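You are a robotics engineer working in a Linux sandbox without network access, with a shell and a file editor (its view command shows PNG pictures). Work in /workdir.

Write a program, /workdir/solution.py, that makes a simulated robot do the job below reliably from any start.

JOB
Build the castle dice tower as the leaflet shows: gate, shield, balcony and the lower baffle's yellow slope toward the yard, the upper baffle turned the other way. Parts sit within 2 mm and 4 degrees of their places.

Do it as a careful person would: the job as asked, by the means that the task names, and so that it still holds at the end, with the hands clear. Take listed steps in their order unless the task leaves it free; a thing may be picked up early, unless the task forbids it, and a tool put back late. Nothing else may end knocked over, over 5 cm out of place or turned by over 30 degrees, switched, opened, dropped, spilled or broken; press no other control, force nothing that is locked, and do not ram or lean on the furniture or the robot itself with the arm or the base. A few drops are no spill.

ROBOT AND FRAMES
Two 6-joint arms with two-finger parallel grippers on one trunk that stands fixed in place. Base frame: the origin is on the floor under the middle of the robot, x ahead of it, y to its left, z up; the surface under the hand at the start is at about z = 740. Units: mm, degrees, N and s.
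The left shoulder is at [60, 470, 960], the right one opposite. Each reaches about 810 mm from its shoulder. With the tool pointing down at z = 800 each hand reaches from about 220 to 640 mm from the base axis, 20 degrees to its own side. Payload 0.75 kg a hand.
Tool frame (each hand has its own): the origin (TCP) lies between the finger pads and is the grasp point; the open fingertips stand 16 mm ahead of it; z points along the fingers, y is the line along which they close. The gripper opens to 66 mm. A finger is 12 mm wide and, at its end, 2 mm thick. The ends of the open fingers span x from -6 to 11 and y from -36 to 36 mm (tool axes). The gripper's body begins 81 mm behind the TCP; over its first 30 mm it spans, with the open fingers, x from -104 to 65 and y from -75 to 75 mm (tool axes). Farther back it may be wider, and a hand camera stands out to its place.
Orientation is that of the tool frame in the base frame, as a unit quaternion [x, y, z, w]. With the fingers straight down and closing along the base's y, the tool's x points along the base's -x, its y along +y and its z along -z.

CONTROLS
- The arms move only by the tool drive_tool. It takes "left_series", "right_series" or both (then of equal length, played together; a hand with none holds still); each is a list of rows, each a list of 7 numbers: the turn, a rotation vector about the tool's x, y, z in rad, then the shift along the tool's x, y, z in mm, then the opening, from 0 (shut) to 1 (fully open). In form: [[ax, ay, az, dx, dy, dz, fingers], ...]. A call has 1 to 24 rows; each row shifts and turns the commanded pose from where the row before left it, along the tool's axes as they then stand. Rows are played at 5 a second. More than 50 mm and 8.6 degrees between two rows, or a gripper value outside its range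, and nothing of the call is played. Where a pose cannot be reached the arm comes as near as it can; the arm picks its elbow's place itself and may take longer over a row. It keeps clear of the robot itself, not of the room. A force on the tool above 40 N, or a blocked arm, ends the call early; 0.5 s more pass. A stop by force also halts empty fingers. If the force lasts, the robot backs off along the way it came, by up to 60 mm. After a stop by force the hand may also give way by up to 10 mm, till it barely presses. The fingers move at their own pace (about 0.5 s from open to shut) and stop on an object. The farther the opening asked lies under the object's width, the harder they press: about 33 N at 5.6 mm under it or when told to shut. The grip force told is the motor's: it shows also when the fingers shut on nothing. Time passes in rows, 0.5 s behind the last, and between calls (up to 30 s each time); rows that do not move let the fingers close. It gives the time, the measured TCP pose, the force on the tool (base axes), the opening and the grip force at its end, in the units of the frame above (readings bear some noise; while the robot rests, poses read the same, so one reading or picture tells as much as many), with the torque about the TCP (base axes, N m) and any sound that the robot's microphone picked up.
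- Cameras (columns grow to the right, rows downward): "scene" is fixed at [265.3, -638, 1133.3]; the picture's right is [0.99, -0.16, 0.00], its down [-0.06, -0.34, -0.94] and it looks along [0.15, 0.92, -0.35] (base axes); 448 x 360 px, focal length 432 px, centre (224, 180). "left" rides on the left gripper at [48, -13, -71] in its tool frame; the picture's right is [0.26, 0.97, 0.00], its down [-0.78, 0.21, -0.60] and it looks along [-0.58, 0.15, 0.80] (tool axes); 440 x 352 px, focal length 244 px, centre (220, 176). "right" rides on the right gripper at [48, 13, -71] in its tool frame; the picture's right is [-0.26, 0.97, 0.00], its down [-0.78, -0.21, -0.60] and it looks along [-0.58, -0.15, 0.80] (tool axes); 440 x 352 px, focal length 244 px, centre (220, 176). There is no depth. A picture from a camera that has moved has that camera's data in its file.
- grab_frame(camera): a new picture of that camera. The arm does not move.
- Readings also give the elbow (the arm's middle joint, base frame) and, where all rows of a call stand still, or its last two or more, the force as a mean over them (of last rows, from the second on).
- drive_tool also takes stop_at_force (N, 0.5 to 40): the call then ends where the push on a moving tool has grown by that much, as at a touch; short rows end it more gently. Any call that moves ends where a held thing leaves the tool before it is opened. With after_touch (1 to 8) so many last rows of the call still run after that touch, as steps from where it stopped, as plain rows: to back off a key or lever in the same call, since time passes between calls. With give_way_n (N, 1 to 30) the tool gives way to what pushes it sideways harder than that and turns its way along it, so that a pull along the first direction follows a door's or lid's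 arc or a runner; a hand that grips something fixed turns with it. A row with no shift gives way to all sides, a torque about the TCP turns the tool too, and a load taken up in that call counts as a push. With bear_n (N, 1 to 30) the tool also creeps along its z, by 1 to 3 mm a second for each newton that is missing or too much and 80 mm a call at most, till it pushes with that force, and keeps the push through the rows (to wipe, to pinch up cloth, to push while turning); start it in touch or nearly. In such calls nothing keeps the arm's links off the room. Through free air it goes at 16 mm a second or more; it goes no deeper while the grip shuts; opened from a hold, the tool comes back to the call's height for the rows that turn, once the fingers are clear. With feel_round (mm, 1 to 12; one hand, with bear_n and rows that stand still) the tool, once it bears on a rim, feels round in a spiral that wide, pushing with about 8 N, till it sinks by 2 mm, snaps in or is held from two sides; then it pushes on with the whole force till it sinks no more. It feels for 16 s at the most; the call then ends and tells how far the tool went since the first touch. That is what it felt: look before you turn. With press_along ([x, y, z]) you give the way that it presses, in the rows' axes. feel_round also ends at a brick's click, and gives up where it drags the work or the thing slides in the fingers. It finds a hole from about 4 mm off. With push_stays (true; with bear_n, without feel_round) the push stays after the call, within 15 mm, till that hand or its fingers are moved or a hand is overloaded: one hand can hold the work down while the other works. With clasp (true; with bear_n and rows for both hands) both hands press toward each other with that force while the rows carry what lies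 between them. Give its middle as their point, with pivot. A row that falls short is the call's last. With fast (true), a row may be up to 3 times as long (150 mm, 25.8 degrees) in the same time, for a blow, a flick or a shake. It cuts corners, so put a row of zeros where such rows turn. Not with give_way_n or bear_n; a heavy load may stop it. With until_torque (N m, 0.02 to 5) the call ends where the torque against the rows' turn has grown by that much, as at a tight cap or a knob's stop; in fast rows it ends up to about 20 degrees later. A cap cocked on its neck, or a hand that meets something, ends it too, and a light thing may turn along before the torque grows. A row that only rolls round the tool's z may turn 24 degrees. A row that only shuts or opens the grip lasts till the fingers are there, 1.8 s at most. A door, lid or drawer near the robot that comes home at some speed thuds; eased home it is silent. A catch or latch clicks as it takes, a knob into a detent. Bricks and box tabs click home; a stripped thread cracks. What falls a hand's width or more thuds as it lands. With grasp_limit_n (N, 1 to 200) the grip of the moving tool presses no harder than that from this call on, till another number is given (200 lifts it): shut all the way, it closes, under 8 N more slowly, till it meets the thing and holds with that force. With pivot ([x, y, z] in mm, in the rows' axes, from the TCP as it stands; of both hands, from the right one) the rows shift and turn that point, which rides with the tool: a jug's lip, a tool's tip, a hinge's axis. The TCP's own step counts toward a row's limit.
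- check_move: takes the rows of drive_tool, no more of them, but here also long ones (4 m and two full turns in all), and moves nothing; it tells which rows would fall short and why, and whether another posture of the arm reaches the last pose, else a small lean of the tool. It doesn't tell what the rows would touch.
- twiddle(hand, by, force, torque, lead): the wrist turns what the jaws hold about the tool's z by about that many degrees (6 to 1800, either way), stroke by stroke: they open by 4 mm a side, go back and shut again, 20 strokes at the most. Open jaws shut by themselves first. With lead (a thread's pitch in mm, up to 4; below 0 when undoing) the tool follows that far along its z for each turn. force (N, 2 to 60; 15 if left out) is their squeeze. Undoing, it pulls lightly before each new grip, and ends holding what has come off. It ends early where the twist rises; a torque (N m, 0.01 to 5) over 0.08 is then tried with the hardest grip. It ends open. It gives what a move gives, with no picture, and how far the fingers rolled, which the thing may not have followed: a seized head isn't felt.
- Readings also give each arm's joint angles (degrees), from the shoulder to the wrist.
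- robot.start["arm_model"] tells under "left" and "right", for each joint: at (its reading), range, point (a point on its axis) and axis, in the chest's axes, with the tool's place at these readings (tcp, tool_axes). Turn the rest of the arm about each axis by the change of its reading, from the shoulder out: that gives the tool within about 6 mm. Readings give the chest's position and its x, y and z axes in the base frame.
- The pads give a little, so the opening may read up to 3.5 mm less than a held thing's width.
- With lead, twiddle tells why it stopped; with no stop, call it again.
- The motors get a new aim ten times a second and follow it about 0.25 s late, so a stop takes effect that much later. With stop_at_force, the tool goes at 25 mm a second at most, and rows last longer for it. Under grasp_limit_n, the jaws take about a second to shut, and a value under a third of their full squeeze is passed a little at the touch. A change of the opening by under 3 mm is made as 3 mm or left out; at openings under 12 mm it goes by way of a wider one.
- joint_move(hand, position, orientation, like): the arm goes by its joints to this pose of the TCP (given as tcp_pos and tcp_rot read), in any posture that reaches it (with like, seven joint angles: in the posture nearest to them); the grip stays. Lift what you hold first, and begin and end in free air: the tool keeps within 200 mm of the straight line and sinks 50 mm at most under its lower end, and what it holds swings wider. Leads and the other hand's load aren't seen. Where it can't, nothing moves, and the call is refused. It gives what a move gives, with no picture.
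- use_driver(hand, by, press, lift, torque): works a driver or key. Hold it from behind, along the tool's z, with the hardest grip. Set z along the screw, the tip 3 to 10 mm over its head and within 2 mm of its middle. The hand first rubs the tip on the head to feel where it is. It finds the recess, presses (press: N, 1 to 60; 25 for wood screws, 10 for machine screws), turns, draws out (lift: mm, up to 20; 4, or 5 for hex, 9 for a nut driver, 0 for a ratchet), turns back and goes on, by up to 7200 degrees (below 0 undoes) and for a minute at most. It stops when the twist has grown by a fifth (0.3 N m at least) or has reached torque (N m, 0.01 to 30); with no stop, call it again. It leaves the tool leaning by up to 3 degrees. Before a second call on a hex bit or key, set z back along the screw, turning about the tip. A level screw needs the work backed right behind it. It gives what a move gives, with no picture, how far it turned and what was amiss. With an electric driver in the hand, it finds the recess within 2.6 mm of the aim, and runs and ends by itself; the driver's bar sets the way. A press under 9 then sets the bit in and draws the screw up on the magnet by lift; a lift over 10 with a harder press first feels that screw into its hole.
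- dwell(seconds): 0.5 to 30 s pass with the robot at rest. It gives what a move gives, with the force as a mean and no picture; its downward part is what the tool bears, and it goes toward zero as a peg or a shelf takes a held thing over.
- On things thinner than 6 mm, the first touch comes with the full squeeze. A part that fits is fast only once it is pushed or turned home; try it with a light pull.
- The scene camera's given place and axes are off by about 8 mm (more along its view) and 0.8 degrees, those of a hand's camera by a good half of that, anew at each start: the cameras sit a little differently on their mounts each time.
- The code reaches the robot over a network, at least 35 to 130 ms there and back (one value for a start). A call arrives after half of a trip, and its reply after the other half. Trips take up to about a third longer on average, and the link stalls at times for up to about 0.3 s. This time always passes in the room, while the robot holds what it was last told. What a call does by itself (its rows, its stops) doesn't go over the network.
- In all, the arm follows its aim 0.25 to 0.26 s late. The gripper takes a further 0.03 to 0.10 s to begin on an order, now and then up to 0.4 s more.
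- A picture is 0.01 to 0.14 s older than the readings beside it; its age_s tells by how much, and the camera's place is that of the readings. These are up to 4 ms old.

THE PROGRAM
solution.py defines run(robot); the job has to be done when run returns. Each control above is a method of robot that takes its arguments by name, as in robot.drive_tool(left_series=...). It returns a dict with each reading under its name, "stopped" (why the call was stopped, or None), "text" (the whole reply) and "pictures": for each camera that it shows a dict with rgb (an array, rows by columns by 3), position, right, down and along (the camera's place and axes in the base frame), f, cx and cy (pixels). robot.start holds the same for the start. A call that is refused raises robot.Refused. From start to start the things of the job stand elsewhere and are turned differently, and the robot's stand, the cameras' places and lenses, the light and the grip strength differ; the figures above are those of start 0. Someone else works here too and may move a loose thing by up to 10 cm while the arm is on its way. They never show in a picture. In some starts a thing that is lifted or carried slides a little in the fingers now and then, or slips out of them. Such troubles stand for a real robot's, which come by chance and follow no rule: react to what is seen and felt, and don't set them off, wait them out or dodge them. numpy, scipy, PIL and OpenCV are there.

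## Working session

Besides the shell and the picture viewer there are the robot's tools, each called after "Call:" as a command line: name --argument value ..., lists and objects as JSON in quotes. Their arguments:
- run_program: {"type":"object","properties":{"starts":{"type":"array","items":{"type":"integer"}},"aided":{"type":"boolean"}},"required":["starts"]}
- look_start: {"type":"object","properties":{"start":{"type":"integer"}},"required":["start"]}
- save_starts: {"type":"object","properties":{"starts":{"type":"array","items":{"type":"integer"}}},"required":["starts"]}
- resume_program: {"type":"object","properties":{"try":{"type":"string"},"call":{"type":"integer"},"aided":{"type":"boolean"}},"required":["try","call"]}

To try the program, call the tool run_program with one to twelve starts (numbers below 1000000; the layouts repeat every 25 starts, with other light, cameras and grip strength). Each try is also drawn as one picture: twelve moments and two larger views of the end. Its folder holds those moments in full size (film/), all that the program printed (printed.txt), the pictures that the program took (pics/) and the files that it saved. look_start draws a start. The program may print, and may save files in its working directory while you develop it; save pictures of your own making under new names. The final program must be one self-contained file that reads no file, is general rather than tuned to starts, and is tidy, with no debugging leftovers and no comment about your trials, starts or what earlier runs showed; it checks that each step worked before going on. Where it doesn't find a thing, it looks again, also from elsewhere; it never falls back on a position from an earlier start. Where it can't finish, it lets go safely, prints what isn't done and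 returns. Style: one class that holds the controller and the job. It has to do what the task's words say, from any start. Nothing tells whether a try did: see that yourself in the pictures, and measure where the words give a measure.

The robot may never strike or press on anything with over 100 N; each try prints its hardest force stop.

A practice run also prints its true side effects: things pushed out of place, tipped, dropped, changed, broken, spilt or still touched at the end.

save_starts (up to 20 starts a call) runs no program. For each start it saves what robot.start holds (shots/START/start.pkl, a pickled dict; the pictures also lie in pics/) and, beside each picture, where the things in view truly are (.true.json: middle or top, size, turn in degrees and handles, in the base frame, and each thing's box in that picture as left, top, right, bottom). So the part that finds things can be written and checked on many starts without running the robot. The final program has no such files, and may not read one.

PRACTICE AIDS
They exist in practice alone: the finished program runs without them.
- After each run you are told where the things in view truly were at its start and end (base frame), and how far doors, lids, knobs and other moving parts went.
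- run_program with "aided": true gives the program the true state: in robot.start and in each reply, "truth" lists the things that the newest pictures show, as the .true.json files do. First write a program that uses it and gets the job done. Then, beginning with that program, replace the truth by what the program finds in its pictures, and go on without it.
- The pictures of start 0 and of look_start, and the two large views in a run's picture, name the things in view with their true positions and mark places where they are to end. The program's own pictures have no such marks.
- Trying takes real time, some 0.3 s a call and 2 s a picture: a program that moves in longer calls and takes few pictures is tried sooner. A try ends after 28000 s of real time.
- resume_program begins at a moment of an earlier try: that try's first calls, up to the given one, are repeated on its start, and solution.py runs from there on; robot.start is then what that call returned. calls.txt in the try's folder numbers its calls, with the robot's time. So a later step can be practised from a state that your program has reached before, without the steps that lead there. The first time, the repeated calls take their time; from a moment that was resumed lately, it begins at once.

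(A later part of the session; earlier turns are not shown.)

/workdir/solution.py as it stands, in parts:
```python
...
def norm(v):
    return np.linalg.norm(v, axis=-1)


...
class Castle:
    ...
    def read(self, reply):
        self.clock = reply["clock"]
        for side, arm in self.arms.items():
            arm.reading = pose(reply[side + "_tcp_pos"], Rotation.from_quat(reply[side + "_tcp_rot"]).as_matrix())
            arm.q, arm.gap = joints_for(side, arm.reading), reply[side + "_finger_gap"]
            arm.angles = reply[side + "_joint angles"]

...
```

```bash
cd /workdir && cmp solution.py /tmp/castle_051.py && echo same && cat chk.py && python chk.py <<'EOF'
311 318 -22 49 294 -2 294 -2 294 -2 294 -2 297 -5 294 -2 287 32
312 297 0 -78 328 7 328 7 328 7 328 8 323 7 328 7 358 -8
314 281 -27 -9 286 4 286 4 287 4 287 4 286 0 287 4 312 27
315 287 -24 -9 292 7 292 8 293 8 293 8 291 4 292 8 317 30
317 283 28 179 283 -4 284 -4 284 -4 284 -4 284 1 284 -4 262 -31
318 293 26 179 293 -5 292 -5 292 -5 293 -5 293 0 292 -5 270 -31
319 358 -2 102 326 -9 326 -9 327 -9 327 -9 331 -8 326 -9 296 6
323 298 -32 10 293 -1 293 0 293 0 293 0 294 -5 293 0 309 30
EOF
wc solution.py; grep -n -i -E "truth|open\(|debug|imwrite|\.save|pickle|start [0-9]|trial|earlier run" solution.py | head -20; grep -n -E "^(class|def|import|from) " solution.py
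```

```text
same
import numpy as np,sys
# start: yard x y yaw | gate, lower baffle, shield, upper baffle, balcony, crown, turret (x y)
for l in sys.stdin:
    v=np.array(l.split(),float); a=np.radians(v[3]); R=np.array([[np.cos(a),-np.sin(a)],[np.sin(a),np.cos(a)]])
    o=(v[4:].reshape(-1,2)-v[1:3])@R-[[0,32]]*1-np.array([[0,0]]*4+[[0,-4.5],[0,0],[21,27]])
    print(int(v[0]),np.linalg.norm(o,axis=1).round(1))
311 [1.  1.  1.  1.  1.1 1.  0.6]
312 [0.5 0.5 0.5 1.4 1.6 0.5 1.1]
314 [0.6 0.6 1.2 1.2 0.7 1.2 1.4]
315 [0.6 0.4 1.1 1.1 0.9 0.4 1. ]
317 [0.6 1.6 1.6 1.6 1.6 1.6 1.1]
318 [1.1 1.1 1.1 1.1 1.6 1.1 1.9]
319 [0.8 0.8 0.5 0.5 0.3 0.8 0.3]
323 [0.8 0.7 0.7 0.7 0.8 0.7 0.6]
  2022  13661 110178 solution.py
323:def can_open(kind, grip):
1456:            if can_open(kind, grips[k]) and self.has_room(arm, kind, T, tools[k], grips[k], obstacles):
7:import heapq
8:import itertools
9:from types import SimpleNamespace as Bag
11:import cv2
12:import numpy as np
13:from scipy.ndimage import distance_transform_edt, map_coordinates
14:from scipy.optimize import minimize
15:from scipy.spatial import ConvexHull
16:from scipy.spatial.transform import Rotation
21:def pose(position=(0, 0, 0), rotation=np.eye(3)):
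28:def shift(x=0, y=0, z=0):
32:def turn(axis, degrees):
40:def inverse(T):
45:def apply(T, points):
49:def twist(d):
53:def untwist(T):
57:def heading(T):
61:def wrap(degrees):
65:def norm(v):
77:def block(x0, x1, y0, y1, z0, z1, paint=STONE):
81:def ring(a, b, profile, paint=STONE, sides=range(4)):
88:def wall(a, b, thickness, z0, z1, paint=STONE, sides=range(4)):
92:def prism(axis, start, end, outline, paint):
96:def lathe(x, y, profile, paint=STONE, facets=20):
101:def lip(z, paint=STONE):
105:def storey(height, paint=STONE, sides=range(4)):
109:def part_pieces():
148:def finger_pieces(side):
155:def make_model(pieces, spacing=1.5):
193:def distance_to(model, points):
208:def skin(model, spacing=16):
216:def resting_poses(kind):
225:def perches(kind):
231:def nearest_rest(kind, T):
235:def on_table(kind, T):
242:def lies_flat(kind, T):
264:def links(side, q):
272:def joints_for(side, T):
286:def within_limits(q, spare=0):
290:def bending(q, errors):
298:def true_tool(side, q, errors):
304:def readings_for(side, T, errors):
311:def hand_points(gap):
323:def can_open(kind, grip):
329:def make_grips(rows):
342:def both_ways(*values):
354:def fitting_grips(kind):
362:def moving_grips(kind):
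390:def tumbling_grips(kind):
426:def log_colours(rgb):
430:def table_colour(shots):
436:def make_picture(shot, table):
447:def project(pic, points):
451:def rays(pic, pixels):
455:def cast(pic, scene, pixels):
483:def grid(low, high, step):
487:def covered(pic, scene, grow=7):
494:def share_in_view(pic, points, hidden):
498:def select(bag, keep):
502:def outline(pic, scene, wanted):
532:def evidence(pic, e, reach):
556:def edge_motion(pic, e, T):
562:def search(offsets, score, motion, weight, cov):
581:def nearest_peaks(offsets, score, strength, expected, width):
589:def fit(pic, members, T, others, cov):
613:def paint_match(pic, scene, hidden, reach=0, mercy=0):
644:def slid(pic, T, centre, pixels):
649:def nominal_mount(side):
655:def finger_scene(mount, gap):
659:def find_mount(pic, side, gap):
687:def on_map(values, points):
726:class Castle:
2021:def run(robot):
```

Call:
run_program --starts '[338,341,346,347,320]' --aided false

```text
start 338: the program ran to its end; ended at 611 s after 329 calls; force stops 0; side effects: none; picture: runs/053_start338/film.png
truly, at the start (base frame, mm): castle courtyard middle [566.0, 66.0, 754.0], turned -1.0 degrees; beige ramp middle [521.0, 185.0, 755.0], turned -87.0 degrees; gate storey middle [384.0, 220.0, 762.0], turned -57.0 degrees; baffle floor middle [424.0, 462.0, 750.0], turned 11.0 degrees; shield storey middle [571.0, 263.0, 756.0], turned -177.0 degrees; baffle floor middle [400.0, 326.0, 750.0], turned 80.0 degrees; balcony storey middle [445.0, -181.0, 756.0], turned 127.0 degrees; battlements middle [432.0, 26.0, 755.0], turned 176.0 degrees; red roofed turret middle [311.0, 148.0, 758.0], turned 134.0 degrees; leaflet middle [778.0, 188.0, 873.0], turned -95.0 degrees
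truly, at the end (base frame, mm): castle courtyard middle [320.0, -14.0, 754.0], turned 60.0 degrees; gate storey middle [292.0, 1.0, 778.0], turned 60.0 degrees; baffle floor middle [292.0, 1.0, 850.0], turned -119.0 degrees; shield storey middle [292.0, 1.0, 828.0], turned 60.0 degrees; baffle floor middle [292.0, 1.0, 806.0], turned 60.0 degrees; balcony storey middle [295.0, -1.0, 872.0], turned 61.0 degrees; battlements middle [291.0, 1.0, 899.0], turned 61.0 degrees; red roofed turret middle [278.0, 33.0, 924.0], turned 106.0 degrees
  44.9 s  taking another look at the shield
  69.4 s  still looking for: baffle
  92.9 s  moving the crown with the left hand
 143.2 s  sliding the yard with the left hand
 172.2 s  putting the ramp on with the left hand
 220.3 s  putting the gate on with the left hand
 277.6 s  putting the baffle on with the left hand
 321.2 s  putting the shield on with the left hand
 367.4 s  putting the baffle on with the left hand
 380.4 s  the baffle isn't where it was
 387.9 s  putting the baffle on with the left hand
 434.4 s  putting the balcony on with the right hand
 485.5 s  putting the crown on with the left hand
 550.9 s  putting the turret on with the left hand
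 606.5 s  the parts sit up to 0.5 mm from their places
The tower is built.

start 341: the program ran to its end; ended at 648 s after 360 calls; force stops 0; side effects: none; picture: runs/053_start341/film.png
truly, at the start (base frame, mm): castle courtyard middle [469.0, 198.0, 754.0], turned 112.0 degrees; beige ramp middle [300.0, 220.0, 755.0], turned -6.0 degrees; gate storey middle [392.0, 358.0, 762.0], turned -46.0 degrees; baffle floor middle [481.0, 459.0, 750.0], turned -64.0 degrees; shield storey middle [486.0, 64.0, 756.0], turned 83.0 degrees; baffle floor middle [597.0, 425.0, 750.0], turned -143.0 degrees; balcony storey middle [493.0, -139.0, 756.0], turned 121.0 degrees; battlements middle [580.0, 92.0, 755.0], turned -82.0 degrees; red roofed turret middle [354.0, 91.0, 758.0], turned -174.0 degrees
truly, at the end (base frame, mm): castle courtyard middle [292.0, 40.0, 754.0], turned 171.0 degrees; gate storey middle [287.0, 8.0, 778.0], turned 171.0 degrees; baffle floor middle [288.0, 8.0, 806.0], turned 171.0 degrees; shield storey middle [288.0, 8.0, 828.0], turned 171.0 degrees; baffle floor middle [288.0, 8.0, 850.0], turned -8.0 degrees; balcony storey middle [289.0, 12.0, 872.0], turned 172.0 degrees; battlements middle [288.0, 8.0, 899.0], turned 172.0 degrees; red roofed turret middle [263.0, -15.0, 924.0], turned -21.0 degrees
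  44.6 s  moving the turret with the left hand
  69.6 s  the turret isn't where it was
  76.6 s  moving the turret with the right hand
 120.8 s  sliding the yard with the left hand
 157.1 s  moving the crown with the left hand
 204.3 s  putting the ramp on with the left hand
 252.1 s  putting the gate on with the left hand
 308.8 s  putting the baffle on with the left hand
 358.4 s  putting the shield on with the left hand
 398.1 s  putting the baffle on with the left hand
 454.9 s  putting the balcony on with the right hand
 500.6 s  putting the crown on with the left hand
 543.5 s  putting the turret on with the right hand
 606.1 s  the parts sit up to 1.2 mm from their places
 606.1 s  pushing the crown back by 0.8 mm with the left hand
 643.6 s  the parts sit up to 1.0 mm from their places
The tower is built.

start 346: the program ran to its end; ended at 559 s after 317 calls; force stops 0; side effects: none; picture: runs/053_start346/film.png
truly, at the start (base frame, mm): castle courtyard middle [506.0, -38.0, 754.0], turned 25.0 degrees; beige ramp middle [365.0, 155.0, 755.0], turned -84.0 degrees; gate storey middle [607.0, 251.0, 762.0], turned 180.0 degrees; baffle floor middle [507.0, 229.0, 750.0], turned -146.0 degrees; shield storey middle [562.0, -366.0, 756.0], turned -123.0 degrees; baffle floor middle [407.0, 265.0, 750.0], turned -120.0 degrees; balcony storey middle [671.0, -257.0, 756.0], turned 91.0 degrees; battlements middle [554.0, -232.0, 755.0], turned -82.0 degrees; red roofed turret middle [382.0, -125.0, 758.0], turned -3.0 degrees
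truly, at the end (base frame, mm): castle courtyard middle [330.0, -17.0, 754.0], turned 69.0 degrees; gate storey middle [301.0, -5.0, 778.0], turned 69.0 degrees; baffle floor middle [301.0, -4.0, 850.0], turned -111.0 degrees; shield storey middle [301.0, -4.0, 828.0], turned 69.0 degrees; baffle floor middle [301.0, -5.0, 806.0], turned 69.0 degrees; balcony storey middle [306.0, -6.0, 872.0], turned 69.0 degrees; battlements middle [301.0, -4.0, 899.0], turned 69.0 degrees; red roofed turret middle [284.0, 25.0, 924.0], turned 20.0 degrees
  44.5 s  sliding the yard with the right hand
  84.4 s  moving the balcony with the right hand
 120.8 s  putting the ramp on with the left hand
 167.5 s  putting the gate on with the left hand
 227.9 s  putting the baffle on with the left hand
 298.6 s  putting the shield on with the right hand
 351.1 s  putting the baffle on with the left hand
 394.6 s  putting the balcony on with the right hand
 445.1 s  putting the crown on with the right hand
 499.2 s  putting the turret on with the right hand
 554.6 s  the parts sit up to 0.7 mm from their places
The tower is built.

start 347: the program ran to its end; ended at 556 s after 314 calls; force stops 0; side effects: none; picture: runs/053_start347/film.png
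truly, at the start (base frame, mm): castle courtyard middle [526.0, 5.0, 754.0], turned 92.0 degrees; beige ramp middle [525.0, 162.0, 755.0], turned 81.0 degrees; gate storey middle [608.0, 322.0, 762.0], turned 14.0 degrees; baffle floor middle [387.0, 358.0, 750.0], turned -55.0 degrees; shield storey middle [325.0, 191.0, 756.0], turned -50.0 degrees; baffle floor middle [595.0, 452.0, 750.0], turned 131.0 degrees; balcony storey middle [561.0, -112.0, 756.0], turned -15.0 degrees; battlements middle [276.0, 15.0, 755.0], turned 64.0 degrees; red roofed turret middle [587.0, -183.0, 758.0], turned 20.0 degrees
truly, at the end (base frame, mm): castle courtyard middle [337.0, 1.0, 754.0], turned 89.0 degrees; gate storey middle [306.0, 2.0, 778.0], turned 89.0 degrees; baffle floor middle [306.0, 2.0, 806.0], turned 89.0 degrees; shield storey middle [306.0, 2.0, 828.0], turned 89.0 degrees; baffle floor middle [306.0, 2.0, 850.0], turned -90.0 degrees; balcony storey middle [310.0, 2.0, 872.0], turned 90.0 degrees; battlements middle [305.0, 1.0, 899.0], turned 90.0 degrees; red roofed turret middle [279.0, 23.0, 924.0], turned 60.0 degrees
  44.0 s  taking another look at the shield
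  61.1 s  moving the crown with the right hand
  96.1 s  sliding the yard with the right hand
 126.5 s  putting the ramp on with the left hand
 171.4 s  putting the gate on with the left hand
 224.7 s  putting the baffle on with the left hand
 276.7 s  putting the shield on with the left hand
 331.4 s  putting the baffle on with the left hand
 378.6 s  putting the balcony on with the right hand
 428.5 s  putting the crown on with the right hand
 496.2 s  putting the turret on with the right hand
 551.2 s  the parts sit up to 0.6 mm from their places
The tower is built.

start 320: the program ran to its end; ended at 790 s after 448 calls; force stops 0; side effects: none; picture: runs/053_start320/film.png
truly, at the start (base frame, mm): castle courtyard middle [429.0, 53.0, 754.0], turned -93.0 degrees; beige ramp middle [490.0, 185.0, 755.0], turned -111.0 degrees; gate storey middle [702.0, 323.0, 762.0], turned 59.0 degrees; baffle floor middle [600.0, 175.0, 750.0], turned -141.0 degrees; shield storey middle [469.0, -308.0, 756.0], turned -162.0 degrees; baffle floor middle [550.0, 320.0, 750.0], turned -59.0 degrees; balcony storey middle [435.0, -171.0, 756.0], turned -144.0 degrees; battlements middle [562.0, -9.0, 755.0], turned -85.0 degrees; red roofed turret middle [537.0, -134.0, 758.0], turned 167.0 degrees
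truly, at the end (base frame, mm): castle courtyard middle [285.0, 30.0, 754.0], turned -170.0 degrees; beige ramp middle [290.0, -1.0, 771.0], turned -170.0 degrees; gate storey middle [290.0, -1.0, 778.0], turned -170.0 degrees; baffle floor middle [290.0, -1.0, 850.0], turned 10.0 degrees; shield storey middle [291.0, -1.0, 828.0], turned -170.0 degrees; baffle floor middle [291.0, -1.0, 806.0], turned -170.0 degrees; balcony storey middle [289.0, 3.0, 872.0], turned -170.0 degrees; battlements middle [290.0, -2.0, 899.0], turned -170.0 degrees; red roofed turret middle [273.0, -31.0, 924.0], turned -147.0 degrees
  44.2 s  taking another look at the shield
  65.2 s  sliding the yard with the left hand
 101.2 s  moving the crown with the right hand
 143.0 s  moving the gate with the left hand
 180.6 s  putting the ramp on with the left hand
 227.3 s  putting the gate on with the left hand
 282.1 s  putting the baffle on with the left hand
 457.6 s  the baffle doesn't go in
 457.6 s  putting the baffle on with the left hand
 496.6 s  putting the shield on with the right hand
 544.0 s  putting the baffle on with the left hand
 590.7 s  putting the balcony on with the right hand
 637.7 s  putting the crown on with the right hand
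 688.1 s  putting the turret on with the right hand
 748.8 s  the parts sit up to 1.4 mm from their places
 748.8 s  pushing the crown back by 0.8 mm with the left hand
 784.9 s  the parts sit up to 0.8 mm from their places
The tower is built.
```

```bash
cd /workdir && python chk.py <<'EOF'
338 320 -14 60 292 1 292 1 292 1 292 1 295 -1 291 1 278 33
341 292 40 171 287 8 288 8 288 8 288 8 289 12 288 8 263 -15
346 330 -17 69 301 -5 301 -5 301 -4 301 -4 306 -6 301 -4 284 25
347 337 1 89 306 2 306 2 306 2 306 2 310 2 305 1 279 23
320 285 30 -170 290 -1 291 -1 291 -1 290 -1 289 3 290 -2 273 -31
EOF
ls runs/053_start320 runs/053_start320/film; cat runs/053_start320/printed.txt
```

```text
338 [1.  1.  1.  1.  1.4 1.6 1.6]
341 [0.4 1.1 1.1 1.1 1.5 1.1 1. ]
346 [1.  1.  1.8 1.8 2.  1.8 2. ]
347 [1.1 1.1 1.1 1.1 0.7 0.6 0.6]
320 [0.8 0.7 0.7 0.8 0.8 0.7 1.7]
runs/053_start320:
calls.txt
film
film.png
pics
printed.txt
solution.py

runs/053_start320/film:
00_0s.png
01_23s.png
02_77s.png
03_106s.png
04_140s.png
05_199s.png
06_249s.png
07_345s.png
08_430s.png
09_536s.png
10_740s.png
11_790s.png
  44.2 s  taking another look at the shield
  65.2 s  sliding the yard with the left hand
 101.2 s  moving the crown with the right hand
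 143.0 s  moving the gate with the left hand
 180.6 s  putting the ramp on with the left hand
 227.3 s  putting the gate on with the left hand
 282.1 s  putting the baffle on with the left hand
 457.6 s  the baffle doesn't go in
 457.6 s  putting the baffle on with the left hand
 496.6 s  putting the shield on with the right hand
 544.0 s  putting the baffle on with the left hand
 590.7 s  putting the balcony on with the right hand
 637.7 s  putting the crown on with the right hand
 688.1 s  putting the turret on with the right hand
 748.8 s  the parts sit up to 1.4 mm from their places
 748.8 s  pushing the crown back by 0.8 mm with the left hand
 784.9 s  the parts sit up to 0.8 mm from their places
The tower is built.
```

View /workdir/runs/053_start320/film.png

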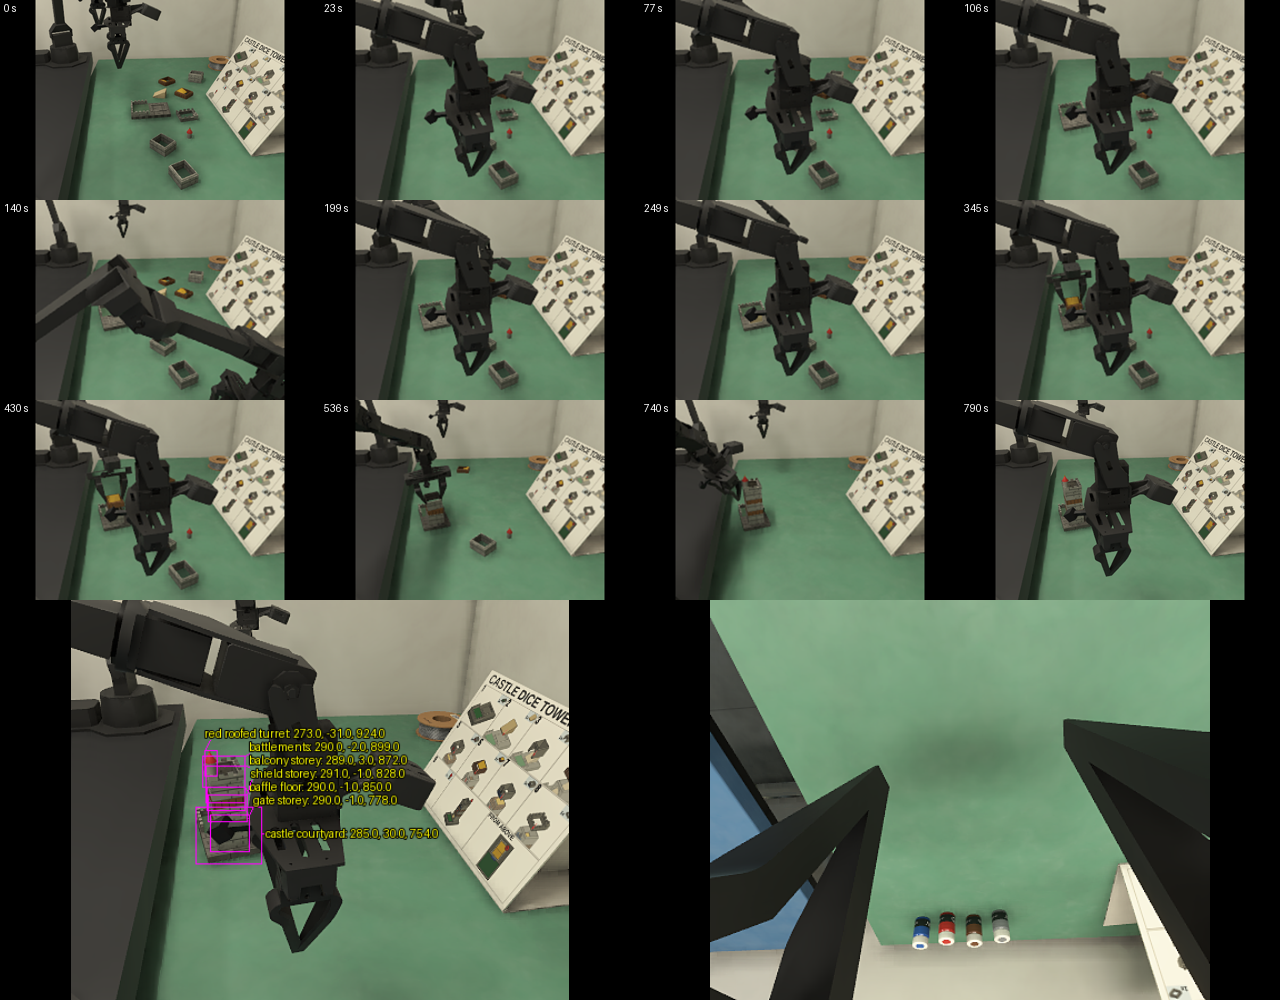

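```bash
cd /workdir && python - <<'EOF'
import numpy as np
rng=np.random.default_rng(0)
v=np.array("346 330 -17 69 301 -5 301 -5 301 -4 301 -4 306 -6 301 -4 284 25".split(),float)
nom=np.array([[0,32]]*4+[[0,27.5],[0,32],[21,59]])
def off(v):
    a=np.radians(v[3]); R=np.array([[np.cos(a),-np.sin(a)],[np.sin(a),np.cos(a)]])
    return np.linalg.norm((v[4:].reshape(-1,2)-v[1:3])@R-nom,axis=1)
print(off(v).round(2))
s=np.array([off(v+rng.uniform(-.5,.5,v.size)) for _ in range(20000)])
print('range within rounding', s.min(0).round(1), s.max(0).round(1))
EOF
python -c "import ast;ast.parse(open('/workdir/solution.py').read());print('ok')"; cmp solution.py runs/053_start320/solution.py && echo identical
```

```text
[1.02 1.02 1.76 1.76 2.03 1.76 2.  ]
range within rounding [0.  0.  0.3 0.4 0.7 0.3 0.3] [2.4 2.5 3.2 3.2 3.4 3.2 3.8]
ok
identical
```

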